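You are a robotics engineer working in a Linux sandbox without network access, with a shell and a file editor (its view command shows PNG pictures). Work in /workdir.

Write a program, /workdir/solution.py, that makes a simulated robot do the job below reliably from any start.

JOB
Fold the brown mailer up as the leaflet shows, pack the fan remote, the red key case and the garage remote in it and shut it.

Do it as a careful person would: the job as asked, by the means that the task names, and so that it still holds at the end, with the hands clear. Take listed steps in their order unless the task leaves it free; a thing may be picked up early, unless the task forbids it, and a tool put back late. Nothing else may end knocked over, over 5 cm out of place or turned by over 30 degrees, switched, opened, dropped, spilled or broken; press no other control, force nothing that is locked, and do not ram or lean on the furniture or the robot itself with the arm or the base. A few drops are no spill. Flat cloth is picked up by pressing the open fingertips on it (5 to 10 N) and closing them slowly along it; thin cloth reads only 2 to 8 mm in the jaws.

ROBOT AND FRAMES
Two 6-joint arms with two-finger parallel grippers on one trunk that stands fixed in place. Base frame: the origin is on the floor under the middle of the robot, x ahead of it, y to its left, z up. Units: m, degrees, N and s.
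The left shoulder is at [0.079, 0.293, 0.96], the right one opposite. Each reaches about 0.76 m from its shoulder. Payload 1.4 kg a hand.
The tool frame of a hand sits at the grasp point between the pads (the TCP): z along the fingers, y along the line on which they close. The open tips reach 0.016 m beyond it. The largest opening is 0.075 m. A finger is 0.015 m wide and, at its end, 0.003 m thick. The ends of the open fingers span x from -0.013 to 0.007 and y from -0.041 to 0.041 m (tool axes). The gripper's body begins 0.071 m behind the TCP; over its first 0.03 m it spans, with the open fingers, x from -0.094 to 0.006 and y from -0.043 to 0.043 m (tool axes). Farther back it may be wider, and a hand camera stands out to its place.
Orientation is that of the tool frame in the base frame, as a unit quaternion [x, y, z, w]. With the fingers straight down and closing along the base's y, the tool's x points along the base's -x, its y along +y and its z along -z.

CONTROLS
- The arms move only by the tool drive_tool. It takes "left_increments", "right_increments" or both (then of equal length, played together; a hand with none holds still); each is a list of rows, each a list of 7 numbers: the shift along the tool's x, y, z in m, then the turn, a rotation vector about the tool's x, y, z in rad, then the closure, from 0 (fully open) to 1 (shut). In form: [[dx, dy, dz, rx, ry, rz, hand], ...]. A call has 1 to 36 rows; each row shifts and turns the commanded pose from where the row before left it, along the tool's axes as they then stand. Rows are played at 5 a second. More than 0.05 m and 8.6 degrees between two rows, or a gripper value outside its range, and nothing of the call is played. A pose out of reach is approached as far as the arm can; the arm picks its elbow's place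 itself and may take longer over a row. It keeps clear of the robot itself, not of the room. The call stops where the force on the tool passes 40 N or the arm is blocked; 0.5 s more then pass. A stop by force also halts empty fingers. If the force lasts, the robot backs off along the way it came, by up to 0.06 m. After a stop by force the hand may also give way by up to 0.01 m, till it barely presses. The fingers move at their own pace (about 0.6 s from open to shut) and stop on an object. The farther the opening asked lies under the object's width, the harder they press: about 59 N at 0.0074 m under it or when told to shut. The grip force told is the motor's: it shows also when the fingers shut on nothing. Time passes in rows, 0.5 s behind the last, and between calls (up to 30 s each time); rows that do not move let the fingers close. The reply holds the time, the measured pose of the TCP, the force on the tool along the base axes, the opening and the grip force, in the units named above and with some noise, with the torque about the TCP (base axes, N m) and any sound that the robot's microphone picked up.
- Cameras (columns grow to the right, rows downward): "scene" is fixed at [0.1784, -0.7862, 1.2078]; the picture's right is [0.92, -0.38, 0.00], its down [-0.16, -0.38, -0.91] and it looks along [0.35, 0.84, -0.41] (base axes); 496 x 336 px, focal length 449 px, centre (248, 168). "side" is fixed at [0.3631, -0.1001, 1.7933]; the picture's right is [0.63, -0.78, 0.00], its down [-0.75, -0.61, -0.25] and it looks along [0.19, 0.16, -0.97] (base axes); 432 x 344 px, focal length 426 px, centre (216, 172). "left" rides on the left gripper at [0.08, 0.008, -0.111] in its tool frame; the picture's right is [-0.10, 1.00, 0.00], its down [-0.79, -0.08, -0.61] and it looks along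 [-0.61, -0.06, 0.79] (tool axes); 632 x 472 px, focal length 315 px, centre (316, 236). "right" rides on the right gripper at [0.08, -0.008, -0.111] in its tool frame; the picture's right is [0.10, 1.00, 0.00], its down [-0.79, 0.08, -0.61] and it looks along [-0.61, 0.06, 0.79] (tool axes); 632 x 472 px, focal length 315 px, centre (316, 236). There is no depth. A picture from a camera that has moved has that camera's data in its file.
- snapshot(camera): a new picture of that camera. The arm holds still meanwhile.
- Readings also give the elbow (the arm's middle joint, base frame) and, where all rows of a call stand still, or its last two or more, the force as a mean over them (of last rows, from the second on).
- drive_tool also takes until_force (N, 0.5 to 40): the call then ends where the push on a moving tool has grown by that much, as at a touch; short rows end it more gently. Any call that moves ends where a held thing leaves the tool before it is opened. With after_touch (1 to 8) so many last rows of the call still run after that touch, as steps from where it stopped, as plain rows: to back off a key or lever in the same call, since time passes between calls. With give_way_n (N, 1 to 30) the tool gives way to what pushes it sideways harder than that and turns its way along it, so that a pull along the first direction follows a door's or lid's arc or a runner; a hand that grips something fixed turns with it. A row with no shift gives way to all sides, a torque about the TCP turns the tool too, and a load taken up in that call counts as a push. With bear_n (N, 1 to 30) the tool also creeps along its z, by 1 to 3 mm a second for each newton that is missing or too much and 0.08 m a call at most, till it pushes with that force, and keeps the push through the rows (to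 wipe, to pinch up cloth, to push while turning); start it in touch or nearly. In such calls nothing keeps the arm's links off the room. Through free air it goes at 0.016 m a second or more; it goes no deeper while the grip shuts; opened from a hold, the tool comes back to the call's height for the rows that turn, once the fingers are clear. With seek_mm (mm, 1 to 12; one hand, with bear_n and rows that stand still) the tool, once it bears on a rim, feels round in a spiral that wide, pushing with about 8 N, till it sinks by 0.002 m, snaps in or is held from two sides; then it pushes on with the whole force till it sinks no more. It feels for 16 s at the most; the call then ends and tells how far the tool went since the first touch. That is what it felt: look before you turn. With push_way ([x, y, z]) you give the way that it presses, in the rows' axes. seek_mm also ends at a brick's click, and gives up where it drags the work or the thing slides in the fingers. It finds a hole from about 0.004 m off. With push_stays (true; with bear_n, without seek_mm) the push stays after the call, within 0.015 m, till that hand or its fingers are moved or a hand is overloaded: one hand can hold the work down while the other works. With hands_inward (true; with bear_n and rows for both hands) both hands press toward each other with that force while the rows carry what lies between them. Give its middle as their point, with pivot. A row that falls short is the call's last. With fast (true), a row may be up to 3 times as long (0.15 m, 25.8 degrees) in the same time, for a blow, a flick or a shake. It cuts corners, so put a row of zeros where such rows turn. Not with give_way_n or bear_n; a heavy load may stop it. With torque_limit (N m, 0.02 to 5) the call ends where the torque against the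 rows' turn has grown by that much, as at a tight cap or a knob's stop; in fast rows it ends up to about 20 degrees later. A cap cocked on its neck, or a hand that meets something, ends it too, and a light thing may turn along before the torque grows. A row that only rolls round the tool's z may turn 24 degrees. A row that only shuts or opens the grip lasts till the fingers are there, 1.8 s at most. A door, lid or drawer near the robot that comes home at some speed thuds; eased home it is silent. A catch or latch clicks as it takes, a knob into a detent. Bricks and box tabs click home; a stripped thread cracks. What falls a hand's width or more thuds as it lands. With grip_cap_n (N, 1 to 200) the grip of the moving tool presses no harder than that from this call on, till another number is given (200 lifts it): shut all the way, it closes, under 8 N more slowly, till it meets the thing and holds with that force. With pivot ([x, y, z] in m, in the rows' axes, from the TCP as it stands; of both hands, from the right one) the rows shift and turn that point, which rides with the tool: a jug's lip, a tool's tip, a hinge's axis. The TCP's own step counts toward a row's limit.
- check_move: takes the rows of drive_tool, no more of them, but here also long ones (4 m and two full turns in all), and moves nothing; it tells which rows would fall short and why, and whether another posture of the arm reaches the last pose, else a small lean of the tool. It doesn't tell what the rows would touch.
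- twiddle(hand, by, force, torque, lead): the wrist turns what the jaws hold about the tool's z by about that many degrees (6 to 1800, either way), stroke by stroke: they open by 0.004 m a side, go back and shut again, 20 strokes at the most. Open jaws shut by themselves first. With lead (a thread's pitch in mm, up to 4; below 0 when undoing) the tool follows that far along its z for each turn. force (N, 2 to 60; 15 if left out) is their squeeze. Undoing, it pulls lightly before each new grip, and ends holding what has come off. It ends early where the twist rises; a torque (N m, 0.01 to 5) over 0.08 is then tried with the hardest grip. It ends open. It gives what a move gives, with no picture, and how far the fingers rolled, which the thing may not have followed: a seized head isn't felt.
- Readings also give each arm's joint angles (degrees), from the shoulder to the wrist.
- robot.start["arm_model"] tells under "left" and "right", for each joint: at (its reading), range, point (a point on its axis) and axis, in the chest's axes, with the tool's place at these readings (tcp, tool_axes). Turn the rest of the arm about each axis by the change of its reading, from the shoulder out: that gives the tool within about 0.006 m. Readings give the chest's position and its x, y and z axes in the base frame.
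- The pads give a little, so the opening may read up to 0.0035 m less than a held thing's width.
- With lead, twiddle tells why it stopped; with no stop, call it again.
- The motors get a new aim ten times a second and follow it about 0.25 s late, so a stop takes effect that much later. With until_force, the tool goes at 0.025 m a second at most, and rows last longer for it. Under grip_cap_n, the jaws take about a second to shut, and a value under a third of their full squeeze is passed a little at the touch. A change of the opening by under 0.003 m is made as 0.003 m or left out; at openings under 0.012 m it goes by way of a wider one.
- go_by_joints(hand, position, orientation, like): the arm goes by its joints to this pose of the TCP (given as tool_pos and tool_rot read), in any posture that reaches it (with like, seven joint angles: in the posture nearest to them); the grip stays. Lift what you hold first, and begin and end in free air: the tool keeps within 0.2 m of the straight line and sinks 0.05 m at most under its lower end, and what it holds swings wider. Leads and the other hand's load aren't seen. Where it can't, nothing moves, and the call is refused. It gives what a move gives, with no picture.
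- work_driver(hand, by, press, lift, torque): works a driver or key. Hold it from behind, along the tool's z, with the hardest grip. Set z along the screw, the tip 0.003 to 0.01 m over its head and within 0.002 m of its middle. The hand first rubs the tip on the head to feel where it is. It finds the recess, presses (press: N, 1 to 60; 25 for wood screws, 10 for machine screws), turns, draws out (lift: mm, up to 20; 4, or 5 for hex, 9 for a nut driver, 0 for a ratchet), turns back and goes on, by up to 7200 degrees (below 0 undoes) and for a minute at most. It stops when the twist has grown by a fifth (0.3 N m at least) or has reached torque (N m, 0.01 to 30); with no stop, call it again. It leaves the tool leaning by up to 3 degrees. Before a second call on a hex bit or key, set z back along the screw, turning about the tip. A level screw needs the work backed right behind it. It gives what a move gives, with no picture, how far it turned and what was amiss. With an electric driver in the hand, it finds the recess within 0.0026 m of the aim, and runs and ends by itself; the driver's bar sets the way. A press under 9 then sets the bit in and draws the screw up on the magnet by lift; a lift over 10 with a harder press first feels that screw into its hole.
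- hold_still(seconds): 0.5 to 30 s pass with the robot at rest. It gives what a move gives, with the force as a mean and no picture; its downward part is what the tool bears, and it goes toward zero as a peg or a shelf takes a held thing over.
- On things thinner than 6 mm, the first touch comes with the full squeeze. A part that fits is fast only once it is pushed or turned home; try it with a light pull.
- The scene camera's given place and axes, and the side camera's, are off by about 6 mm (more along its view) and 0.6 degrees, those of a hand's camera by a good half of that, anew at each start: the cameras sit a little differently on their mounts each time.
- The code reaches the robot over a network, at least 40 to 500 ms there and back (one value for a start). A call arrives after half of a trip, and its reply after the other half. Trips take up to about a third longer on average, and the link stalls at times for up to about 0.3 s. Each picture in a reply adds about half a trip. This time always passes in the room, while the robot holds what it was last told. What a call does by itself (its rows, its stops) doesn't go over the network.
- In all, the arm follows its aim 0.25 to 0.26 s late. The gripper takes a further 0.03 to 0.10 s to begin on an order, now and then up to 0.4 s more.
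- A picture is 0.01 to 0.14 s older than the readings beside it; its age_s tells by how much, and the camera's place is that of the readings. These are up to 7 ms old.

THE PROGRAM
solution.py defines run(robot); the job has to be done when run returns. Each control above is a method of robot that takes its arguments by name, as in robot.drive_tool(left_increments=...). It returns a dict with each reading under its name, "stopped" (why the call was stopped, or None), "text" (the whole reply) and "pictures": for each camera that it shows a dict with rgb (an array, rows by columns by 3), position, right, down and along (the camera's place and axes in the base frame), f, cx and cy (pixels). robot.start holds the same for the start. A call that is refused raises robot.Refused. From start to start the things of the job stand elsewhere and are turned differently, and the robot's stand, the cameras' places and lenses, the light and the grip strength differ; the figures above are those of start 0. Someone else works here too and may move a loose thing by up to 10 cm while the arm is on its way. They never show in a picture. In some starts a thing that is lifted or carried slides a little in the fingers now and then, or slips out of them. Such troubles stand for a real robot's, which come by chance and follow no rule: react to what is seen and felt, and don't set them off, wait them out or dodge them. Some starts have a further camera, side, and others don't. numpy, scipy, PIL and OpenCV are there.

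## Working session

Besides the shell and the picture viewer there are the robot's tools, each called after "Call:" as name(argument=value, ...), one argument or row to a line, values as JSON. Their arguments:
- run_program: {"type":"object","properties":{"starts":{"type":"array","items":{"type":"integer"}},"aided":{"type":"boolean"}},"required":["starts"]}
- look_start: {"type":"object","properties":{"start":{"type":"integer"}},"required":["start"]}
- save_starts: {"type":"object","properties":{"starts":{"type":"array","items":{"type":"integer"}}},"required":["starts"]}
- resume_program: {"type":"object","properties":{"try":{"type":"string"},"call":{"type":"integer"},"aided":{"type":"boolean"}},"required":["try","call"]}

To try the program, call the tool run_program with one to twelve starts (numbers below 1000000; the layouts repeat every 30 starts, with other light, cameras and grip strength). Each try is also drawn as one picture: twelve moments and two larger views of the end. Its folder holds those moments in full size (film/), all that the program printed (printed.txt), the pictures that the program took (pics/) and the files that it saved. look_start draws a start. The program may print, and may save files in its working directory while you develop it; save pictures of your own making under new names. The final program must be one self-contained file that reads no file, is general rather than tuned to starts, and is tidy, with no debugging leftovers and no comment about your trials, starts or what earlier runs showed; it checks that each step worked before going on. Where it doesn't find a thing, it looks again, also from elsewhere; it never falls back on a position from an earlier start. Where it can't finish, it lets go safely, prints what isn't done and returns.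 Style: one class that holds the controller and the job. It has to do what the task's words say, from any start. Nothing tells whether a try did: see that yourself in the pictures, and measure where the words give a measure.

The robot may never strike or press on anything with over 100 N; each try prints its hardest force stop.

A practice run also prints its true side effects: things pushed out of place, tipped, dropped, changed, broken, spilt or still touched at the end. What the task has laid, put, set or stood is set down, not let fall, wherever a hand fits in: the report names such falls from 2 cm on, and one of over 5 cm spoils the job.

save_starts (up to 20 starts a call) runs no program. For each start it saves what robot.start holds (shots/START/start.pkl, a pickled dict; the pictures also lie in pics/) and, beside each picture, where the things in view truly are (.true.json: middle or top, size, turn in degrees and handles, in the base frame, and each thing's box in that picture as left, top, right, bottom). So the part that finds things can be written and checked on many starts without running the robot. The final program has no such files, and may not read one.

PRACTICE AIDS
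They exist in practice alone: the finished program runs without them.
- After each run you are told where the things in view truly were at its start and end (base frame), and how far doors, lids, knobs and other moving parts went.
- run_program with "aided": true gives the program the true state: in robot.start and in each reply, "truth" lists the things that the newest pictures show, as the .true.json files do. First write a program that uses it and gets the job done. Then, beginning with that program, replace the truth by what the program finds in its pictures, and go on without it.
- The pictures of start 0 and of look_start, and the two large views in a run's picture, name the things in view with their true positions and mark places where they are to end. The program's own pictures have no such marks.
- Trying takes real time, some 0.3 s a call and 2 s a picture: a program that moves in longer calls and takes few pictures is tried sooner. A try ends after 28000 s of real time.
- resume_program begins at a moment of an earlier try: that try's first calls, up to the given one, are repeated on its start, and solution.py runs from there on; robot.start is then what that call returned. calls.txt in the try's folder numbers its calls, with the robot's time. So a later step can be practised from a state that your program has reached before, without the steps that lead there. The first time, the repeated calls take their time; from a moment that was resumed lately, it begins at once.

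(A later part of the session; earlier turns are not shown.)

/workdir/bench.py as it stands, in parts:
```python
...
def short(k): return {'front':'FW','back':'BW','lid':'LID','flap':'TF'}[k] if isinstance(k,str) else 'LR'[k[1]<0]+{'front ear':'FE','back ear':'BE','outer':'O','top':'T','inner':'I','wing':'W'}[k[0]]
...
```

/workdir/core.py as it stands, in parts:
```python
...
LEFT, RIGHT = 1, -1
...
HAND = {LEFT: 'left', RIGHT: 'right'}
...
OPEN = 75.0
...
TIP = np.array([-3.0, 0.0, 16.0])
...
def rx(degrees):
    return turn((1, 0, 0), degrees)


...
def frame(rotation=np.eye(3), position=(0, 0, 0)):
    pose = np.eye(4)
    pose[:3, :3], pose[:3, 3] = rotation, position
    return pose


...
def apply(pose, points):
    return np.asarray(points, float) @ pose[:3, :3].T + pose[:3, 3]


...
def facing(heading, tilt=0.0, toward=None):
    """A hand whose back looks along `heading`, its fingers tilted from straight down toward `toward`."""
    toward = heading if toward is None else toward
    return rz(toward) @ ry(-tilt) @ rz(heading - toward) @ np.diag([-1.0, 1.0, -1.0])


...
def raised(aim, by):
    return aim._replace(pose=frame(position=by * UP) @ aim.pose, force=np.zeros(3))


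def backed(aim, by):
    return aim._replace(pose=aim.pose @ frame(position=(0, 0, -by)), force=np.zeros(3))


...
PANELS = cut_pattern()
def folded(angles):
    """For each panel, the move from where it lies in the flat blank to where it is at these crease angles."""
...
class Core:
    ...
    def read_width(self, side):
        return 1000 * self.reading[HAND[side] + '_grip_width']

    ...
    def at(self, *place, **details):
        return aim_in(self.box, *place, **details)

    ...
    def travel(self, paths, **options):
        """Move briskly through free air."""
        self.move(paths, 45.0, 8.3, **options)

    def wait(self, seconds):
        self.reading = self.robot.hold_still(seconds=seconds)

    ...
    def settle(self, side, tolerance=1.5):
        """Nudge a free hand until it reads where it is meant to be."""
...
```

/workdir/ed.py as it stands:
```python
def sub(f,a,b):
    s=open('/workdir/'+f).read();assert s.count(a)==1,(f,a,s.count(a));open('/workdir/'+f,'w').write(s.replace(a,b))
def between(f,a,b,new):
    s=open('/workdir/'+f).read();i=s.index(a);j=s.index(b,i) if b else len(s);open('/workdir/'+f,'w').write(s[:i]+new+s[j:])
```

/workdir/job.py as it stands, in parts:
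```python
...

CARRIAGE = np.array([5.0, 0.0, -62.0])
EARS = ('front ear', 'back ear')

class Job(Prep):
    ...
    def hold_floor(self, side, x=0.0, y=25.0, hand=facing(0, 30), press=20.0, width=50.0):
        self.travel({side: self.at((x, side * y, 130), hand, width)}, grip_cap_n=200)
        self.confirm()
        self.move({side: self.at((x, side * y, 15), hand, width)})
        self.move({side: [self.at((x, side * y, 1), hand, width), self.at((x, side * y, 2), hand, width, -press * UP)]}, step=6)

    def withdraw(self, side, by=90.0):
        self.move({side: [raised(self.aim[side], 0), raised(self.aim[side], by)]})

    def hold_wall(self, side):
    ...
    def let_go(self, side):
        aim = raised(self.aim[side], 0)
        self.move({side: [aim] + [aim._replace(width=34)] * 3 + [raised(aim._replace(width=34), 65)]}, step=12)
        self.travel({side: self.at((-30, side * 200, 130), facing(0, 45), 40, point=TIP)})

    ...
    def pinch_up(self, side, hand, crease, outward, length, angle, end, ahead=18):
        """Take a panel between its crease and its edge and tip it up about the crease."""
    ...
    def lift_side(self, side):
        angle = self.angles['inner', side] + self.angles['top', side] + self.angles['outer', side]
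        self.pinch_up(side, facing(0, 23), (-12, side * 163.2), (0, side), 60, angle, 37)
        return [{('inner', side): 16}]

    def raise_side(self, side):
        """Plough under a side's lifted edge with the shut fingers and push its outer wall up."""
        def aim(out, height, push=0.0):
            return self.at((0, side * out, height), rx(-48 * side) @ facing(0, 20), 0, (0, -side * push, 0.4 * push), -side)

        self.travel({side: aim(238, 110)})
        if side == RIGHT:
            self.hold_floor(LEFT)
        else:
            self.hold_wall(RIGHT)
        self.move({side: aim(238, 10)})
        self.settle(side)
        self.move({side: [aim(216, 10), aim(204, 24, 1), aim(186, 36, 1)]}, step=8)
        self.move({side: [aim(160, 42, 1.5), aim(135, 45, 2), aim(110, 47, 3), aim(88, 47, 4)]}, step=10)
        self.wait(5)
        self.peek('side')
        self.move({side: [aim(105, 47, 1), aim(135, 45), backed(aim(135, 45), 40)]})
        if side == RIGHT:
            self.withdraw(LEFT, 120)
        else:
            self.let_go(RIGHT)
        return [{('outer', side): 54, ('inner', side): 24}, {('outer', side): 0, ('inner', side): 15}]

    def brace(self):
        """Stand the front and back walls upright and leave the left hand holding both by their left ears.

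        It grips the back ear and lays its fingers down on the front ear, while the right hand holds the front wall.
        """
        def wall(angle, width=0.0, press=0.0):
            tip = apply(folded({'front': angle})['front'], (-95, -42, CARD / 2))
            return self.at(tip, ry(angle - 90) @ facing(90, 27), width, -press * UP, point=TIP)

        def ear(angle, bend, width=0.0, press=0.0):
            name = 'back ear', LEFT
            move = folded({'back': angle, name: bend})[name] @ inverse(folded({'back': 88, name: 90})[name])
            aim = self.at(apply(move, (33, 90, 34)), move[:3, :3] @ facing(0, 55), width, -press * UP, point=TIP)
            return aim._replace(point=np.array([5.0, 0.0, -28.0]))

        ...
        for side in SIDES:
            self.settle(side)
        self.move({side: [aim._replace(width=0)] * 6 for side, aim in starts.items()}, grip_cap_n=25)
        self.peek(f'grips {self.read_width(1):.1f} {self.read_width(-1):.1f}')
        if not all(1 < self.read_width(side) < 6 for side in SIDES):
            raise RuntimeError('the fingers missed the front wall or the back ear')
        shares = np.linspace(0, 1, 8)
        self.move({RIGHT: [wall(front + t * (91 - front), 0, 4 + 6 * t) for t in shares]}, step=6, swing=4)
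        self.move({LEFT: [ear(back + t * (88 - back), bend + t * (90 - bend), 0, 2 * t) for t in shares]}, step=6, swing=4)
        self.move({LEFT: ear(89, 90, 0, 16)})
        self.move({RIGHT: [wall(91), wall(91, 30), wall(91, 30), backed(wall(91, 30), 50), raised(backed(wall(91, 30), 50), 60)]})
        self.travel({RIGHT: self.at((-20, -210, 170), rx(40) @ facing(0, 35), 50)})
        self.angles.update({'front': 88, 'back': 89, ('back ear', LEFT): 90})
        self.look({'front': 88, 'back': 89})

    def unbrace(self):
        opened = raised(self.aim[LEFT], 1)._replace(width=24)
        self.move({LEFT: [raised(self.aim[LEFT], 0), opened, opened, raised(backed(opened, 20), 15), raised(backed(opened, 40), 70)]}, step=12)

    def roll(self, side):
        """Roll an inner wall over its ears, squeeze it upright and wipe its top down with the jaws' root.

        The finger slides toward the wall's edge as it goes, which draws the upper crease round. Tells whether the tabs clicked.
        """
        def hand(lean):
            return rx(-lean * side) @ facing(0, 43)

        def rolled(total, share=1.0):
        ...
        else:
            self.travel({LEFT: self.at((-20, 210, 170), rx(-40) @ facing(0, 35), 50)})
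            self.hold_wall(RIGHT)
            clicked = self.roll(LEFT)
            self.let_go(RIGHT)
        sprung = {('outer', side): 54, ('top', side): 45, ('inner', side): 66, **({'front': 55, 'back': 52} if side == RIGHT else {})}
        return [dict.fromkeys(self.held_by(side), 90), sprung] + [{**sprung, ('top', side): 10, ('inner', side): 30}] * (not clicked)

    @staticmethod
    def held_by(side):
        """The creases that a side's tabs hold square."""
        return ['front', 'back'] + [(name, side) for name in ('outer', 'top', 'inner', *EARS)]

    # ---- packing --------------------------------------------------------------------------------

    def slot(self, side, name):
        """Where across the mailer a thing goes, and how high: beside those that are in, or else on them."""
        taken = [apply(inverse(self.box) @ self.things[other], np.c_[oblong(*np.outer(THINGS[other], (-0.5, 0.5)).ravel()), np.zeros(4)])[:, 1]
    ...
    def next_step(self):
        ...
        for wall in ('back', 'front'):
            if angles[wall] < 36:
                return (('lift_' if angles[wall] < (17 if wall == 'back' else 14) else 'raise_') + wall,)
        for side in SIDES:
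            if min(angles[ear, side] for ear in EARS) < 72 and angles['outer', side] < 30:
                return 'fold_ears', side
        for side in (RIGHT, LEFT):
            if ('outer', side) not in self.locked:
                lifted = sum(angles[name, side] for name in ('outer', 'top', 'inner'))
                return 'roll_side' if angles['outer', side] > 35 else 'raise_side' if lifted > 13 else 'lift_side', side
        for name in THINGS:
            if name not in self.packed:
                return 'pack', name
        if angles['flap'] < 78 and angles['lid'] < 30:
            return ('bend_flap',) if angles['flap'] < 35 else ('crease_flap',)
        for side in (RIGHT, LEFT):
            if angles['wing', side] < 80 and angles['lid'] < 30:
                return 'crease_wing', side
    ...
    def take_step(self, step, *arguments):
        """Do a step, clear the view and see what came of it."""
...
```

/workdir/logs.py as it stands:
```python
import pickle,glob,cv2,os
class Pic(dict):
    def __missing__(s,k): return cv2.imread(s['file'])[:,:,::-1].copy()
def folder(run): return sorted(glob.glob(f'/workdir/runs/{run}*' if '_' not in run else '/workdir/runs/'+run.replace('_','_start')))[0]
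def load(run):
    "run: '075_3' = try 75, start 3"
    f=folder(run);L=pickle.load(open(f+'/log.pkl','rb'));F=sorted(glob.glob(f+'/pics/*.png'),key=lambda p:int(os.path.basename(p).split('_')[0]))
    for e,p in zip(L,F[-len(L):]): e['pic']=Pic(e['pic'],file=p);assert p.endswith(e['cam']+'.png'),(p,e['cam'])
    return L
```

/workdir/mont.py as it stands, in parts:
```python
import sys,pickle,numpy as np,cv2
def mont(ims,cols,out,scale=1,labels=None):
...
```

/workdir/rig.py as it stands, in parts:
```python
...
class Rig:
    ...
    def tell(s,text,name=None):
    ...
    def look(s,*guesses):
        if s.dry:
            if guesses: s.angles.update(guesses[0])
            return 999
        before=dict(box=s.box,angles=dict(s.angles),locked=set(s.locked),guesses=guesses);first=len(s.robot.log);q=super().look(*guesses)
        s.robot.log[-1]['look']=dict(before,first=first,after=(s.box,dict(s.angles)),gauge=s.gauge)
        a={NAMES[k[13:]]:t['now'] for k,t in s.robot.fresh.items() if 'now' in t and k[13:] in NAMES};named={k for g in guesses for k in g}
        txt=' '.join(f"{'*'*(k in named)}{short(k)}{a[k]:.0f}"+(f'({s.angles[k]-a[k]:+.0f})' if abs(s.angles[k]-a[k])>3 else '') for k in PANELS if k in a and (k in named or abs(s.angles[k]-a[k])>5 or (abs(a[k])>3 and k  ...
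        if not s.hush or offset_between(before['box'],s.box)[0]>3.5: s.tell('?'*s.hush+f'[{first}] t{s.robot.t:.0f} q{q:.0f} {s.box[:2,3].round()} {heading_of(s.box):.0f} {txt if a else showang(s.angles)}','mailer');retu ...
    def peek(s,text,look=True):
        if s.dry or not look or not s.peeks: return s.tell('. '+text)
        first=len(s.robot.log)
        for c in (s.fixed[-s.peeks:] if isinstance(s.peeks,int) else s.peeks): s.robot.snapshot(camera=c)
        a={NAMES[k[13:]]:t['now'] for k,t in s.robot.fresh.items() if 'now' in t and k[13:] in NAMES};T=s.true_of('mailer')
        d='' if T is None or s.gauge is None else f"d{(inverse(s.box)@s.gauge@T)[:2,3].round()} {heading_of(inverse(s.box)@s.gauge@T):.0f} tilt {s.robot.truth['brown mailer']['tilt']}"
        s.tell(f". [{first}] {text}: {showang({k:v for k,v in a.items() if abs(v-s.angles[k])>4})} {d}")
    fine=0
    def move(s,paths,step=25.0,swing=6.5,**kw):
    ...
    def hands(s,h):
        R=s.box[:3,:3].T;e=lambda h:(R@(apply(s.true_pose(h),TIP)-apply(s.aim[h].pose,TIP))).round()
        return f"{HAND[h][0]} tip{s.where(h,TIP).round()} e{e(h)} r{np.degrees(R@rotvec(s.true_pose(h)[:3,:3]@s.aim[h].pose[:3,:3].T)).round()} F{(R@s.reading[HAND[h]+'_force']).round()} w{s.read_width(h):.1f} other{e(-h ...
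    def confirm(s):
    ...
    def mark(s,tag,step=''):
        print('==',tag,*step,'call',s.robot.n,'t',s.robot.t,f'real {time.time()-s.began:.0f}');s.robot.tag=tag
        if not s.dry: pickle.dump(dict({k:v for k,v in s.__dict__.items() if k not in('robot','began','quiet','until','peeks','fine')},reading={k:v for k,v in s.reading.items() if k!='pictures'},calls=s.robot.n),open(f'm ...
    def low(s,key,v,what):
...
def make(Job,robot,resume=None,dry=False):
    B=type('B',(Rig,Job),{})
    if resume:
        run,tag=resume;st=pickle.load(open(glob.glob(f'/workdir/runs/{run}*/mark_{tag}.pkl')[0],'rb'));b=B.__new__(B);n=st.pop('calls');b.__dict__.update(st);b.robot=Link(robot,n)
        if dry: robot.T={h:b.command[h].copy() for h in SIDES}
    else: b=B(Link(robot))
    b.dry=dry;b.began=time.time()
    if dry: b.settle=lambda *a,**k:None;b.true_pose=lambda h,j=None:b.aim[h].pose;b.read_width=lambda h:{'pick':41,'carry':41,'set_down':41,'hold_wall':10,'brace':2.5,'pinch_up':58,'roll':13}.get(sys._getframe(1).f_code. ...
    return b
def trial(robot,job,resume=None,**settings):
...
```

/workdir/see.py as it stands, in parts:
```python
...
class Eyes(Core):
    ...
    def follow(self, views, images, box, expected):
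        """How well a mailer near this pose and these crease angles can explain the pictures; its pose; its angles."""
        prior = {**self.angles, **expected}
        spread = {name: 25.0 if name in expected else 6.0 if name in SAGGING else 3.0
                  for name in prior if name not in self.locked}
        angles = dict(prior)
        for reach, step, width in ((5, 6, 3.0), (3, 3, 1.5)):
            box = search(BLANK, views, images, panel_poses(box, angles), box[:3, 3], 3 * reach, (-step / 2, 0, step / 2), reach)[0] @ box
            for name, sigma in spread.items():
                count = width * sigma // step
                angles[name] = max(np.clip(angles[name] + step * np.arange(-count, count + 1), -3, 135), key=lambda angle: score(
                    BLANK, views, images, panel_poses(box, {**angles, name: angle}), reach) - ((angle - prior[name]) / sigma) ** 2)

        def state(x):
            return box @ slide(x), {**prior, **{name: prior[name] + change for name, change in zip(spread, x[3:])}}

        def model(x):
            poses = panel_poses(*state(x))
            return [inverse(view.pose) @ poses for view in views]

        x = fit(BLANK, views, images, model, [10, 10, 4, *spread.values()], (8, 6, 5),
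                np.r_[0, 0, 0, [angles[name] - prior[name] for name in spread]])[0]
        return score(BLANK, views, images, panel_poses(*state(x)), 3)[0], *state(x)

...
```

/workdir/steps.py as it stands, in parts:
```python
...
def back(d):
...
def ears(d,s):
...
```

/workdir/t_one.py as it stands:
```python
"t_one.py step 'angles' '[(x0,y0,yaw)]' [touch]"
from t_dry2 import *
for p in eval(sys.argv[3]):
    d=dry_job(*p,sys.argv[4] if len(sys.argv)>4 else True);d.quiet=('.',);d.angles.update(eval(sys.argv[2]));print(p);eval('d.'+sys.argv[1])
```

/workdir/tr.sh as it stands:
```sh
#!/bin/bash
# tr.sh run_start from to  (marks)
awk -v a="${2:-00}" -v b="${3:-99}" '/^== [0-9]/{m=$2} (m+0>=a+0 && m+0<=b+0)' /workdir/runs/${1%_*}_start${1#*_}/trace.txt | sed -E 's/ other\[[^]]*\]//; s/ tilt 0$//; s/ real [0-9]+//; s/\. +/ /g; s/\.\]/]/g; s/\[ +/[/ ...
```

```bash
cd /workdir; cat > /tmp/e.py <<'EOF'
import sys; sys.path.insert(0,'/workdir')
from ed import *
between('job.py',"    def raise_side(self, side):","    def brace(self)",'')
between('job.py',"    def roll(self, side):","    @staticmethod\n    def held_by",'''    def on_inner_wall(self, side, outer, top, inner, lever, push=0.0, off=0.0, opening=1.0):
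        """The aim of a finger that pushes and draws at an inner wall's outer face, `lever` from its crease.

        The other finger stays outside the outer wall.
        """
        pose, total = folded({('outer', side): outer, ('top', side): top, ('inner', side): inner})['inner', side], outer + top + inner
        tip = apply(pose, (8, side * (163.2 + lever), -1.5 - off))
        tip[2] = max(10, tip[2])
        lean = np.interp(total, [60, 120, 150, 180, 210, 240, 260], [48, 55, 50, 32, 16, 4, -3])
        width = (94.7 - side * tip[1]) / np.cos(np.radians(lean)) + np.interp(total, [150, 200], [22, 0])
        width = np.interp(total, [100, 130], [np.clip(tip[2] - 20, 0, 40), width])
        force = push * (pose[:3, 2] + 0.7 * side * pose[:3, 1] * (outer >= 90))
        force[1] = -side * max(1.5 * (total > 150), -side * force[1])
        return self.at(tip, rx(-lean * side) @ facing(0, np.interp(total, [40, 100], [20, 34])), opening * width, force, -side)

    def raise_side(self, side):
        """Get under a side's lifted edge with the shut fingers, swing the side up and let it spring back."""
        outer, top, inner = (self.angles[name, side] for name in ROLL)
        arc = [self.on_inner_wall(side, angle, top, inner + 8, 42, min(1.6, angle / 20), opening=0) for angle in np.linspace(outer + 4, 89, 12)]
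        start, under = (self.at((8, side * out, 10), rx(-48 * side) @ facing(0, 20), finger=-side) for out in (238, 213))
        self.travel({side: raised(start, 70)})
        self.move({side: start})
        self.settle(side)
        self.move({side: [under] + arc}, step=9)
        self.wait(4)
        self.peek('side')
        self.move({side: [aim._replace(force=np.zeros(3)) for aim in arc[-3:2:-2]]})
        self.angles['outer', side] = 38

    def roll(self, side):
        """Roll an inner wall over its ears.

        The finger starts close to the creases and slides toward the wall's edge, so that the outer crease of the two bends first.
        """
        outer, top, inner = (self.angles[name, side] for name in ROLL)
        outside = self.on_inner_wall(side, outer, top, inner, 20, off=14)
        path = [self.on_inner_wall(side, angle, top, inner + 5, 18, 1.8) for angle in np.linspace(outer, 88, 5)]
        first = min(200, 100 + top + inner)
        for total in np.linspace(first, 260, 22):
            bend, lever = np.interp(total, [first, 220], [top, 85]), np.interp(total, [first, 220, 260], [17, 33, 46])
            path.append(self.on_inner_wall(side, 90, bend, total - 90 - bend, lever, 125 / (lever + 8)))
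        self.move({side: [raised(backed(outside, 25), 10), outside]}, grip_cap_n=15)
        self.move({side: path}, step=8, swing=5)
        self.wait(3)
        self.peek(f'260 {self.hands(side)}')

    def latch(self, side):
        """Squeeze a rolled wall upright and lean the gripping hand inward, which draws the tabs down into their slots."""
        def astride(lean, width, press=0.0, closure=None):
            aim = self.at((8, side * 84, 20), rx(lean * side) @ facing(0, 34), width, (0, -side, -press), -side)
            return aim._replace(point=TIP - (0, side * 5 * press, 20), width=width if closure is None else closure)

        self.move({side: [astride(7, 12, 3, self.read_width(side) + 4)] * 2}, swing=4)
        self.move({side: [astride(7, 12, 3, 0)] * 7}, grip_cap_n=50)
        self.move({side: [astride(7, 12, 17, 0)] * 2})
        width = self.read_width(side)
        self.peek(f'squeezed {width:.1f}')
        for stroke in (1, 2, 3) if 7 < width < 22 else ():
            lean, width = 7 + 4.3 * stroke, width + 3.1
            self.move({side: [astride(lean - 2, width - 1.5, 17, self.aim[side].width)] + [astride(lean, width, 17, width - 4)] * 4})
            self.tell(f'stroke {stroke} {self.hands(side)}')
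        self.peek('seated')
        opened = astride(0, 10, 0, OPEN)
        self.move({side: [astride(17, 20, 0, width)] + [astride(12, 16, 0, 40)] * 2 + [opened] * 3}, swing=4)
        self.move({side: [backed(raised(opened, 32), 40), backed(raised(astride(-25, 10, 0, OPEN), 75), 60)]})

    def roll_side(self, side):
        clicks = self.clicks
        if side == RIGHT:
            self.brace()
        else:
            self.travel({LEFT: self.at((-20, 210, 170), rx(-40) @ facing(0, 35), 50)})
            self.hold_wall(RIGHT)
        if sum(self.angles[name, side] for name in ROLL) < 58:
            self.raise_side(side)
        self.roll(side)
        self.latch(side)
        if side == RIGHT:
            self.unbrace()
        else:
            self.let_go(RIGHT)
        sprung = {('outer', side): 50, ('top', side): 45, ('inner', side): 66, **({'front': 55, 'back': 52} if side == RIGHT else {})}
        missed = [{**sprung, ('outer', side): angle, ('top', side): 0, ('inner', side): 25} for angle in (0, 45)]
        return [dict.fromkeys(self.held_by(side), 90), sprung] + missed * (self.clicks == clicks)

''')
sub('job.py',"CARRIAGE = np.array([5.0, 0.0, -62.0])\n","ROLL = ('outer', 'top', 'inner')\n")
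sub('job.py',"for name in ('outer', 'top', 'inner', *EARS)]","for name in ROLL + EARS]")
sub('job.py',"""                lifted = sum(angles[name, side] for name in ('outer', 'top', 'inner'))
                return 'roll_side' if angles['outer', side] > 35 else 'raise_side' if lifted > 13 else 'lift_side', side""",
"""                return 'roll_side' if sum(angles[name, side] for name in ROLL) > 10 else 'lift_side', side""")
sub('job.py',"""        angle = self.angles['inner', side] + self.angles['top', side] + self.angles['outer', side]
        self.pinch_up(side, facing(0, 23), (-12, side * 163.2), (0, side), 60, angle, 37)
        return [{('inner', side): 16}]""","""        angle = sum(self.angles[name, side] for name in ROLL)
        self.pinch_up(side, facing(0, 23), (-12, side * 163.2), (0, side), 60, angle, 41)
        return [{('inner', side): 18}]""")
sub('job.py',"""        self.look({'front': 88, 'back': 89})
""","""        self.look({'front': 88, 'back': 89})
        if min(self.angles['front'], self.angles['back']) < 82:
            raise RuntimeError('the front and back walls do not stand upright')
""")
sub('see.py',"25.0 if name in expected else","25.0 if expected.get(name, 90) != 90 else")
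sub('rig.py',"w{s.read_width(h):.1f} other","w{s.read_width(h):.1f} g{s.reading[HAND[h]+'_grasp_force']:.0f} other")
sub('rig.py',"""        if not s.hush or offset""","""        txt+=''.join(f' ~{short(k)}{s.angles[k]:.0f}' for k in PANELS if k in named and k not in a)
        if not s.hush or offset""")
sub('rig.py',",'mailer');return q",",'mailer')\n        return q")
sub('rig.py',"'roll':13","'latch':13")
EOF
python /tmp/e.py; grep -n "grasp_force" bench.py | head -2; python t_one.py "roll_side(-1)" "{'front':55,'back':55,('outer',-1):0,('inner',-1):18,('back ear',1):86}" "[(382,5,-5),(420,-30,5)]" | grep -v stroke;  python t_one.py "roll_side(1)" "{'front':90,'back':90,('outer',1):0,('inner',1):18,('back ear',1):86,('front ear',1):86,('outer',-1):90,('top',-1):90,('inner',-1):90}" "[(386,5,5)]" touch | grep -v stroke | cut -c1-250; cat > solution.py <<'EOF'
import sys; sys.path.insert(0,'/workdir')
from rig import *
def job(self):
    self.brace();self.mark('braced');self.peeks=('side','right');self.raise_side(RIGHT);self.mark('raised');self.roll(RIGHT);self.mark('rolled');self.fine=3;self.latch(RIGHT)
def run(robot): trial(robot,job,('087_start2','19'),peeks=0)
EOF
```

```text
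91:        print('  ',tag,HAND[h][0],'tip',s.where(h),'err',Rm@(apply(T,a.point)-apply(a.pose,a.point)),np.degrees(Rm@rotvec(T[:3,:3]@a.pose[:3,:3].T)),'F',Rm@s.reading[HAND[h]+'_force'],'w',round(s.read_width(h),1),s.reading[HAND[h]+'_grasp_force'])
(382, 5, -5)
  WARN 2 STOOD -1 right
  WARN 21 STOOD -2 right
  WARN 22 STOOD -2 right
(420, -30, 5)
(386, 5, 5)
  WARN 5 touch r RO 1 fing-1; touch r RT -1 fing-1; touch r RI 2 fing+1
  WARN 6 touch r RO 1 fing-1; touch r RT -1 fing-1; touch r RI 2 fing+1
  WARN 7 touch r RO 1 fing-1; touch r RT -1 fing-1; touch r RI 2 fing+1
  WARN 8 touch r RO 1 fing-1; touch r RT -1 fing-1; touch r RI 2 fing+1; touch l LI -0 fing-1
  WARN 10 touch r RO 1 fing-1; touch r RT -1 fing-1; touch r RI 2 fing+1
  WARN 11 touch r RO 1 fing-1; touch r RT -1 fing-1; touch r RI 2 fing+1
  WARN 12 touch r RO 1 fing-1; touch r RT -1 fing-1; touch r RI 2 fing+1; touch l LI -1 fing+1; touch l LBE -0 fing+1; touch l LFE -0 fing+1
  WARN 15 touch l LFE 2 fing+1; touch l LBE 2 fing+1; touch r RO 1 fing-1; touch r RT -1 fing-1; touch r RI 2 fing+1
  WARN 16 touch l LBE 1 fing+1; touch r RO 1 fing-1; touch r RT -1 fing-1; touch r RI 2 fing+1
  WARN 17 touch l LBE 1 fing+1; touch r RO 1 fing-1; touch r RT -1 fing-1; touch r RI 2 fing+1; STOOD -1 left
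  WARN 18 STOOD -1 left; touch l LFE -1 fing+1; touch l LBE -1 fing+1; touch r RO 1 fing-1; touch r RT -1 fing-1; touch r RI 2 fing+1
  WARN 19 touch l LFE -1 fing+1; touch l LBE -1 fing+1; touch r RO 1 fing-1; touch r RT -1 fing-1; touch r RI 2 fing+1
  WARN 20 touch l LFE -0 fing+1; touch l LBE -1 fing+1; touch r RO 1 fing-1; touch r RT -1 fing-1; touch r RI 2 fing+1
  WARN 21 touch l LFE 1 fing+1; touch l LBE 1 fing+1; touch r RO 1 fing-1; touch r RT -1 fing-1; touch r RI 2 fing+1; touch l LO -1 fing+1; touch l LT 3 fing+1
  WARN 22 touch r RO 1 fing-1; touch r RT -1 fing-1; touch r RI 2 fing+1
  WARN 23 touch r RO 1 fing-1; touch r RT -1 fing-1; touch r RI 2 fing+1
```

Call:
resume_program(
  try="087_start2",
  call=416,
  aided=true,
)

```text
start 2: the program ran to its end; ended at 733 s after 105 calls; force stops 0; side effects: parcel left back ear is still touched; parcel left front ear is still touched; picture: runs/088_start2/film.png
truly, at the start (base frame, m): brown mailer middle [0.418, 0.037, 0.741], turned -116.0 degrees; fan remote middle [0.595, 0.36, 0.748], turned 66.0 degrees; brown mailer inside top [0.421, 0.035, 0.743], turned -116.0 degrees; red key case middle [0.55, -0.234, 0.748], turned 81.0 degrees; garage remote middle [0.407, 0.302, 0.748], turned 24.0 degrees; brown mailer left front ear middle [0.388, 0.181, 0.741], turned to -0.0 degrees (shut 90.0, open 0.0); herb garden deck middle [0.4, -0.545, 0.755], turned -90.0 degrees; brown mailer left inner wall middle [0.502, 0.212, 0.741], turned to 0.0 degrees (shut 90.0, open 0.0); brown mailer left wall top middle [0.487, 0.181, 0.741], turned to 0.0 degrees (shut 90.0, open 0.0); brown mailer left outer wall middle [0.472, 0.15, 0.741], turned to -0.0 degrees (shut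 90.0, open 0.0); pod dome middle [0.51, -0.43, 0.756], turned -90.0 degrees; brown mailer front wall middle [0.336, 0.076, 0.741], turned to 0.0 degrees (shut 90.0, open 0.0); pod dome middle [0.51, -0.502, 0.756], turned -90.0 degrees; brown mailer left back ear middle [0.548, 0.103, 0.741], turned to 0.0 degrees (shut 90.0, open 0.0); pod dome middle [0.582, -0.43, 0.756], turned -90.0 degrees; brown mailer right inner wall middle [0.333, -0.138, 0.741], turned to 0.0 degrees (shut 90.0, open 0.0)
truly, at the end (base frame, m): brown mailer middle [0.388, 0.006, 0.742], turned -95.0 degrees; fan remote middle [0.595, 0.36, 0.748], turned 66.0 degrees; brown mailer inside top [0.392, 0.006, 0.743], turned -95.0 degrees; red key case middle [0.477, -0.299, 0.748], turned 120.0 degrees; garage remote middle [0.479, 0.308, 0.748], turned 92.0 degrees; brown mailer left back ear middle [0.429, 0.091, 0.771], turned to 93.8 degrees (shut 90.0, open 0.0); brown mailer left front ear middle [0.363, 0.102, 0.773], turned to 83.7 degrees (shut 90.0, open 0.0); brown mailer left outer wall middle [0.4, 0.131, 0.742], turned to 0.7 degrees (shut 90.0, open 0.0); brown mailer left wall top middle [0.403, 0.165, 0.742], turned to 0.1 degrees (shut 90.0, open 0.0); brown mailer left lid wing middle [0.457, 0.106, 0.863], turned to -0.1 degrees (shut 90.0, open 0.0); brown mailer back wall middle [0.447, 0.001, 0.773], turned to 90.6 degrees (shut 90.0, open 0.0); brown mailer right inner wall middle [0.379, -0.096, 0.806], turned to 77.6 degrees (shut 90.0, open 0.0); brown mailer right wall top middle [0.376, -0.126, 0.795], turned to 34.9 degrees (shut 90.0, open 0.0); brown mailer right lid wing middle [0.438, -0.104, 0.863], turned to -1.4 degrees (shut 90.0, open 0.0); brown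 mailer left inner wall middle [0.406, 0.2, 0.743], turned to -0.0 degrees (shut 90.0, open 0.0); brown mailer front wall middle [0.328, 0.012, 0.773], turned to 87.1 degrees (shut 90.0, open 0.0)
truly, parts that move: brown mailer left front ear turns from 90 (shut) to 0 (open) degrees: -0 at the start, -0 to 144.7 on the way, 83.7 at the end; brown mailer left inner wall turns from 90 (shut) to 0 (open) degrees: 0 at the start, 0 to 0 on the way, -0 at the end; brown mailer left wall top turns from 90 (shut) to 0 (open) degrees: 0 at the start, 0 to 0.1 on the way, 0.1 at the end; brown mailer left outer wall turns from 90 (shut) to 0 (open) degrees: -0 at the start, -0 to 1.9 on the way, 0.7 at the end; brown mailer front wall turns from 90 (shut) to 0 (open) degrees: 0 at the start, 0 to 108.7 on the way, 87.1 at the end; brown mailer left back ear turns from 90 (shut) to 0 (open) degrees: 0 at the start, -1.2 to 154.9 on the way, 93.8 at the end; brown mailer right inner wall turns from 90 (shut) to 0 (open) degrees: 0 at the start, 0 to 139.2 on the way, 77.6 at the end; brown mailer right wall top turns from 90 (shut) to 0 (open) degrees: 0 at the start, -0.8 to 61.1 on the way, 34.9 at the end
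ok drag:2 lift_back:4 lift_front:3 lift_side-1:2 | last [('raise_side', -1)]
```

```bash
cd /workdir; W=170 ./tr.sh 088_2 | grep -v "STOOD -[0-9] "
```

```text
 429 grips 2.2 2.5
 437 [4] t658 q290 [382 -5] -7 *FW90 *BW92 LFE84 LBE92 RI28 | err [-1.4 0.5] -0.3
== braced call 437
 444 [7] side: RO65 RT11 RI54 d[7 16] 1
== raised call 445
 STOP 447 stopped in row 36 (right hand): the held thing left the tool; the commanded pose is now the measured one
 451 [9] 260 r tip[14 -68 32] e[1 18 8] r[3 -1 1] F[-2 -2 5] w20.0 g4: RO90 RT28 RI133 d[9 17] 1
== rolled call 451
 454 [11] r tip[14 -70 26] e[1 21 2] r[4 -0 1] F[-1 -0 2] w24.3 g2: RO90 RT27 RI133 d[9 13] 2
 457 [13] r tip[13 -75 25] e[0 17 1] r[3 -0 -0] F[-2 -2 5] w9.2 g50: RO90 RT57 RI122 d[9 15] 2
 460 [15] r tip[14 -80 23] e[2 11 -1] r[1 3 0] F[-5 -4 15] w9.7 g54: RO90 RT58 RI121 d[10 15] 2
 462 [17] squeezed 9.7: RO90 RT58 RI121 d[10 15] 2
 465 [19] r tip[13 -79 23] e[0 12 -1] r[3 3 0] F[-6 -8 17] w10.6 g59: RO90 RT60 RI119 d[10 15] 2
 468 [21] r tip[13 -80 22] e[0 11 -2] r[2 2 1] F[0 -2 17] w13.0 g28: RO90 RT60 RI119 d[10 15] 2
 471 [23] r tip[13 -80 22] e[0 11 -2] r[2 2 1] F[-0 -2 18] w13.0 g28: RO90 RT60 RI119 d[10 15] 2
 474 [25] r tip[13 -80 22] e[0 11 -2] r[2 2 1] F[0 -1 17] w13.0 g28: RO90 RT60 RI119 d[10 15] 2
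 477 [27] r tip[13 -80 22] e[0 11 -2] r[2 2 1] F[0 -2 16] w13.0 g28: RO90 RT60 RI119 d[10 15] 2
 477 stroke 1 r tip[13 -80 22] e[0 11 -2] r[2 2 1] F[0 -2 16] w13.0 g28
 480 [29] r tip[13 -80 22] e[0 12 -3] r[3 2 0] F[0 -2 19] w13.9 g33: RO90 RT61 RI119 d[10 15] 2
 483 [31] r tip[13 -81 22] e[1 12 -3] r[3 1 1] F[2 -2 17] w15.7 g28: RO90 RT61 RI119 d[10 15] 2
 486 [33] r tip[13 -81 22] e[1 12 -3] r[3 1 1] F[1 -2 17] w15.7 g28: RO90 RT61 RI119 d[10 15] 2
 489 [35] r tip[13 -81 22] e[1 12 -3] r[3 1 1] F[1 -2 17] w15.7 g28: RO90 RT61 RI119 d[10 15] 2
 492 [37] r tip[13 -81 22] e[1 12 -3] r[3 1 1] F[2 -3 17] w15.7 g28: RO90 RT61 RI119 d[10 15] 2
 492 stroke 2 r tip[13 -81 22] e[1 12 -3] r[3 1 1] F[2 -3 17] w15.7 g28
 495 [39] r tip[13 -81 22] e[1 12 -4] r[3 1 1] F[1 -5 16] w17.3 g37: RO90 RT61 RI119 d[10 15] 2
 498 [41] r tip[14 -81 22] e[1 12 -4] r[3 1 1] F[1 -2 17] w19.3 g29: RO90 RT61 RI118 d[10 15] 2
 501 [43] r tip[14 -81 22] e[1 12 -4] r[3 1 1] F[2 -3 16] w19.3 g30: RO90 RT61 RI119 d[10 15] 2
 504 [45] r tip[14 -81 22] e[1 12 -4] r[3 1 1] F[2 -3 16] w19.3 g29: RO90 RT61 RI119 d[10 15] 2
 507 [47] r tip[14 -81 22] e[1 12 -4] r[3 1 1] F[1 -3 15] w19.3 g29: RO90 RT61 RI119 d[10 15] 2
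 507 stroke 3 r tip[14 -81 22] e[1 12 -4] r[3 1 1] F[1 -3 15] w19.3 g29
 509 [49] seated: RO90 RT61 RI119 d[10 15] 2
 512 [51] r tip[13 -82 24] e[0 11 -1] r[2 0 0] F[1 4 -2] w40.1 g0: RO90 RT50 RI120 d[10 15] 2
 515 [53] r tip[12 -82 23] e[-1 8 0] r[2 0 1] F[1 4 -1] w75.1 g1: RO88 RT45 RI105 d[10 15] 2
 518 [55] r tip[-11 -91 85] e[-1 -1 -3] r[-0 1 0] F[1 -1 -2] w74.9 g0: RO52 RT35 RI78 d[9 14] 2
 521 [57] r tip[-22 -112 139] e[-1 0 -1] r[-1 1 0] F[1 1 -1] w74.9 g0: FW87 RT35 RI78 d[9 14] 2
== end call 521
```

```bash
cd /workdir; cat > /tmp/e.py <<'EOF'
import sys; sys.path.insert(0,'/workdir')
from ed import *
between('job.py',"    def on_inner_wall(","    @staticmethod\n    def held_by",'''    def on_inner_wall(self, side, outer, top, inner, lever, push=0.0, off=0.0):
        """The aim of a finger that pushes and draws at an inner wall's outer face, `lever` from its crease.

        The other finger stays outside the outer wall.
        """
        pose, total = folded({('outer', side): outer, ('top', side): top, ('inner', side): inner})['inner', side], outer + top + inner
        tip = apply(pose, (25, side * (163.2 + lever), -1.5 - off))
        lean = np.interp(total, [120, 150, 180, 210, 240, 260], [55, 50, 34, 20, 8, 2])
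        width = (94.7 - side * tip[1]) / np.cos(np.radians(lean)) + np.interp(total, [150, 200], [26, 1])
        force = push * (pose[:3, 2] + 0.7 * side * pose[:3, 1] * (outer >= 90))
        force[1] = -side * max(1.5 * (total > 150), -side * force[1])
        return self.at(tip, rx(-lean * side) @ facing(0, 44), np.interp(total, [100, 130], [34, width]), force, -side)

    def roll(self, side):
        """Roll an inner wall over its ears.

        The finger starts close to the creases and slides toward the wall's edge, so that the outer crease of the two bends first.
        """
        outer, top, inner = (self.angles[name, side] for name in ROLL)
        outside = self.on_inner_wall(side, outer, top, inner, 20, off=14)
        path = [self.on_inner_wall(side, angle, top, inner + 5, 18, 1.8) for angle in np.linspace(outer, 88, 5)]
        first = min(200, 100 + top + inner)
        for total in np.linspace(first, 255, 22):
            bend, lever = np.interp(total, [first, 220], [top, 85]), np.interp(total, [first, 220, 255], [17, 33, 46])
            path.append(self.on_inner_wall(side, 90, bend, total - 90 - bend, lever, 125 / (lever + 8)))
        self.move({side: [raised(backed(outside, 25), 10), outside]}, grip_cap_n=15)
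        self.move({side: path}, step=8, swing=5)

    def latch(self, side):
        """Press a rolled wall's top flat with the jaws' root, squeeze the wall upright and press its tabs into their slots."""
        def astride(height, width, press=0.0, lean=0.0, inward=0.15):
            aim = self.at((-33, side * 88, height), rx(-lean * side) @ facing(0, 44), width, (0, -side * inward * press, -press), point=CARRIAGE)
            return aim._replace(pose=frame(position=self.box[:3, 1] * side * min(0, lean) / 2.5) @ aim.pose)

        clicks = self.clicks
        self.move({side: [astride(70, 34, 4, 8, 0.4), astride(68, 34, 12, 8, 0.4)]}, step=5, swing=4)
        self.peek(f'landed {self.hands(side)}')
        if side == RIGHT:
            self.move({LEFT: [raised(self.aim[LEFT], 2)._replace(force=-3 * UP)] * 2})
        self.peek(f'eased')
        self.move({side: [astride(66, 34, 20, 8, 0.4)] * 14}, step=5)
        self.peek(f'flattened {self.hands(side)}')
        self.move({side: [astride(68, 34, 4, 4), astride(74, 34, 2, -10)]}, swing=4)
        self.move({side: [astride(74, 0, 2, -10)] * 8}, grip_cap_n=45)
        self.peek(f'squeezed {self.hands(side)}')
        if 7 < self.read_width(side) < 22:
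            self.move({side: [astride(74, 0, lean=-7), astride(74, 14, lean=-5), astride(72, 14, lean=-4)]}, swing=5)
            self.move({side: [astride(70, 0, 2, -4)] * 6}, grip_cap_n=7)
            for press in (14, 20, 26):
                self.move({side: [astride(67, 0, press, -4)] * 4}, step=4)
                self.peek(f'press {press} {self.hands(side)}')
                if self.clicks > clicks:
                    break
            self.move({side: [astride(66, 20, 20, -2, 0.3)] * 10}, step=4)
        self.peek(f'seated {self.hands(side)}')
        self.move({side: [astride(72, 20)] + [astride(76, OPEN)] * 4 + [backed(astride(102, OPEN, lean=10), 40), backed(astride(142, OPEN, lean=25), 60)]})

    def roll_side(self, side):
        clicks = self.clicks
        if side == RIGHT:
            self.brace()
        else:
            self.travel({LEFT: self.at((-20, 210, 170), rx(-40) @ facing(0, 35), 50)})
            self.hold_wall(RIGHT)
        self.roll(side)
        self.latch(side)
        if side == RIGHT:
            self.unbrace()
        else:
            self.let_go(RIGHT)
        sprung = {('outer', side): 54, ('top', side): 45, ('inner', side): 66, **({'front': 55, 'back': 52} if side == RIGHT else {})}
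        return [dict.fromkeys(self.held_by(side), 90), sprung] + [{**sprung, ('top', side): 5, ('inner', side): 25}] * (self.clicks == clicks)

''')
sub('job.py',"    def brace(self)",'''    def raise_side(self, side):
        """Get under a side's lifted edge with the shut fingers and swing the side up."""
        hand, (outer, top, inner) = rx(-48 * side) @ facing(0, 20), (self.angles[name, side] for name in ROLL)

        def aim(angle, push=0.0, off=0.0):
            pose = folded({('outer', side): angle, ('top', side): top, ('inner', side): inner + 8})['inner', side]
            tip = apply(pose, (0, side * np.interp(angle, [45, 90], [205, 192]), -1.5 - off))
            return self.at(np.maximum(tip, (-99, -300, 10)), hand, 0, push * pose[:3, 2], -side)

        start, under = (self.at((0, side * out, 10), hand, finger=-side) for out in (238, 213))
        self.travel({side: raised(start, 100)})
        if side == RIGHT:
            self.hold_floor(LEFT)
        else:
            self.hold_wall(RIGHT)
        self.move({side: start})
        self.settle(side)
        self.move({side: [under] + [aim(angle, min(1.6, angle / 20)) for angle in np.linspace(outer + 4, 96 - 5 * side, 13)]}, step=9)
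        self.wait(5)
        self.peek('side')
        self.move({side: [aim(80, 0.8), aim(65), aim(48), aim(45, 0, 15), backed(aim(45, 0, 15), 30)]})
        if side == RIGHT:
            self.withdraw(LEFT, 120)
        else:
            self.let_go(RIGHT)
        return [{('outer', side): 54, ('inner', side): inner + 3}, {('outer', side): 5, ('inner', side): inner + 15}]

    def brace(self)''')
sub('job.py',"ROLL = ('outer',","CARRIAGE = np.array([5.0, 0.0, -62.0])\nROLL = ('outer',")
sub('job.py',"""                return 'roll_side' if sum(angles[name, side] for name in ROLL) > 10 else 'lift_side', side""",
"""                lifted = sum(angles[name, side] for name in ROLL)
                return 'roll_side' if angles['outer', side] > 33 else 'raise_side' if lifted > 10 else 'lift_side', side""")
sub('job.py',"ear(back + t * (88 - back)","ear(back + t * (87 - back)")
sub('job.py',"ear(89, 90, 0, 16)","ear(87, 90, 0, 16)")
sub('rig.py',"if abs(v-s.angles[k])>4})}","if abs(v-s.angles[k])>4 and k not in s.always})} {' '.join(f'{short(k)}{a[k]:.1f}' for k in s.always if k in a)}")
sub('rig.py',"    fine=0\n","    fine=0;always=()\n")
sub('rig.py',"'peeks','fine')","'peeks','fine','always')")
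EOF
python /tmp/e.py; python t_one.py "raise_side(-1)" "{'front':55,'back':55,('inner',-1):28}" "[(382,5,-5)]"; python t_one.py "roll_side(-1)" "{'front':55,'back':55,('outer',-1):55,('inner',-1):18,('back ear',1):86}" "[(382,5,-5),(420,-30,5)]" | grep -v STOOD; cat > solution.py <<'EOF'
import sys; sys.path.insert(0,'/workdir')
from rig import *
def job(self):
    self.take_step('raise_side',RIGHT);self.mark('raised')
    self.brace();self.mark('braced');self.peeks=('side','right','scene');self.always=('front','back');self.fine=6;self.roll(RIGHT);self.fine=0;self.mark('rolled');self.latch(RIGHT)
def run(robot): trial(robot,job,('087_start2','19'),peeks=1)
EOF
```

```text
(382, 5, -5)
  WARN 5 STOOD -1 left
(382, 5, -5)
(420, -30, 5)
```

Call:
resume_program(
  try="087_start2",
  call=416,
  aided=true,
)

```text
start 2: the program ran to its end; ended at 699 s after 44 calls; force stops 0; side effects: parcel left back ear is still touched; picture: runs/089_start2/film.png
truly, at the start (base frame, m): brown mailer middle [0.418, 0.037, 0.741], turned -116.0 degrees; fan remote middle [0.595, 0.36, 0.748], turned 66.0 degrees; brown mailer inside top [0.421, 0.035, 0.743], turned -116.0 degrees; red key case middle [0.55, -0.234, 0.748], turned 81.0 degrees; garage remote middle [0.407, 0.302, 0.748], turned 24.0 degrees; brown mailer left front ear middle [0.388, 0.181, 0.741], turned to -0.0 degrees (shut 90.0, open 0.0); herb garden deck middle [0.4, -0.545, 0.755], turned -90.0 degrees; brown mailer left inner wall middle [0.502, 0.212, 0.741], turned to 0.0 degrees (shut 90.0, open 0.0); brown mailer left wall top middle [0.487, 0.181, 0.741], turned to 0.0 degrees (shut 90.0, open 0.0); brown mailer left outer wall middle [0.472, 0.15, 0.741], turned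 to -0.0 degrees (shut 90.0, open 0.0); pod dome middle [0.51, -0.43, 0.756], turned -90.0 degrees; brown mailer front wall middle [0.336, 0.076, 0.741], turned to 0.0 degrees (shut 90.0, open 0.0); pod dome middle [0.51, -0.502, 0.756], turned -90.0 degrees; brown mailer left back ear middle [0.548, 0.103, 0.741], turned to 0.0 degrees (shut 90.0, open 0.0); pod dome middle [0.582, -0.43, 0.756], turned -90.0 degrees; brown mailer right inner wall middle [0.333, -0.138, 0.741], turned to 0.0 degrees (shut 90.0, open 0.0)
truly, at the end (base frame, m): brown mailer middle [0.382, -0.01, 0.741], turned -96.0 degrees; fan remote middle [0.595, 0.36, 0.748], turned 66.0 degrees; brown mailer inside top [0.386, -0.01, 0.743], turned -96.0 degrees; red key case middle [0.477, -0.299, 0.748], turned 120.0 degrees; garage remote middle [0.479, 0.308, 0.748], turned 92.0 degrees; brown mailer left back ear middle [0.422, 0.076, 0.771], turned to 90.8 degrees (shut 90.0, open 0.0); brown mailer left outer wall middle [0.394, 0.114, 0.742], turned to 0.2 degrees (shut 90.0, open 0.0); brown mailer left front ear middle [0.342, 0.087, 0.78], turned to 84.2 degrees (shut 90.0, open 0.0); brown mailer left wall top middle [0.398, 0.149, 0.742], turned to 0.1 degrees (shut 90.0, open 0.0); brown mailer left lid wing middle [0.447, 0.089, 0.863], turned to -0.1 degrees (shut 90.0, open 0.0); brown mailer back wall middle [0.439, -0.016, 0.773], turned to 92.3 degrees (shut 90.0, open 0.0); brown mailer left inner wall middle [0.402, 0.183, 0.742], turned to -0.0 degrees (shut 90.0, open 0.0); brown mailer right inner wall middle [0.366, -0.157, 0.822], turned to 29.7 degrees (shut 90.0, open 0.0); brown mailer lid middle [0.436, -0.016, 0.862], turned to -0.8 degrees (shut 90.0, open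 0.0); brown mailer front wall middle [0.309, -0.003, 0.769], turned to 63.1 degrees (shut 90.0, open 0.0); brown mailer right lid wing middle [0.425, -0.12, 0.863], turned to 1.3 degrees (shut 90.0, open 0.0)
truly, parts that move: brown mailer left front ear turns from 90 (shut) to 0 (open) degrees: -0 at the start, -0 to 84.2 on the way, 84.2 at the end; brown mailer left inner wall turns from 90 (shut) to 0 (open) degrees: 0 at the start, 0 to 0 on the way, -0 at the end; brown mailer left wall top turns from 90 (shut) to 0 (open) degrees: 0 at the start, 0 to 0.1 on the way, 0.1 at the end; brown mailer left outer wall turns from 90 (shut) to 0 (open) degrees: -0 at the start, -0 to 0.2 on the way, 0.2 at the end; brown mailer front wall turns from 90 (shut) to 0 (open) degrees: 0 at the start, 0 to 90.2 on the way, 63.1 at the end; brown mailer left back ear turns from 90 (shut) to 0 (open) degrees: 0 at the start, 0 to 91.8 on the way, 90.8 at the end; brown mailer right inner wall turns from 90 (shut) to 0 (open) degrees: 0 at the start, 0 to 54.4 on the way, 29.7 at the end; brown mailer right wall top turns from 90 (shut) to 0 (open) degrees: 0.5 at the start, 0.5 to 10.8 on the way, 1.4 at the end
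RuntimeError('the front and back walls do not stand upright') drag:2 lift_back:4 lift_front:3 lift_side-1:2 | last [('raise_side', -1)]
```

```bash
cd /workdir; W=170 ./tr.sh 089_2 | grep -v "STOOD -[0-9] "
```

```text
== 19 raise_side -1 call 416
 431 [4] side: RO86 RT11 RI54 d[-0 -1] 0
 438 [5] t664 q564 [382 -5] -5 LFE84 LBE90 RFE90 RBE89 *RO47 *RI30 | err [-0.1 0.5] -0.3
== raised call 438
 452 [13] grips 2.3 2.9: d[-1 -2] -1
 460 [14] t698 q298 [387 -9] -6 *FW63 *BW92 LFE84 LBE91 RI30 | err [0.5 -0.7] 0.1
Traceback (most recent call last):
 File "/workdir/rig.py", line 119, in trial
 try: job(d)
 ~~~^^^
 File "solution.py", line 5, in job
 self.brace();self.mark('braced');self.peeks=('side','right','scene');self.always=('front','back');self.fine=6;self.roll(RIGHT);self.fine=0;self.mark('rolled');self.latch
 ~~~~~~~~~~^^
 File "/workdir/job.py", line 242, in brace
 raise RuntimeError('the front and back walls do not stand upright')
RuntimeError: the front and back walls do not stand upright
== end call 460
```

```bash
cd /workdir && python zoom.py 089_2 "range(14,18)" 4 90 "[-5,70,50]" >/dev/null 2>&1; python -c "
from PIL import Image; i=Image.open('/workdir/v/a.png'); print(i.size)"
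```

```text
(1200, 990)
```

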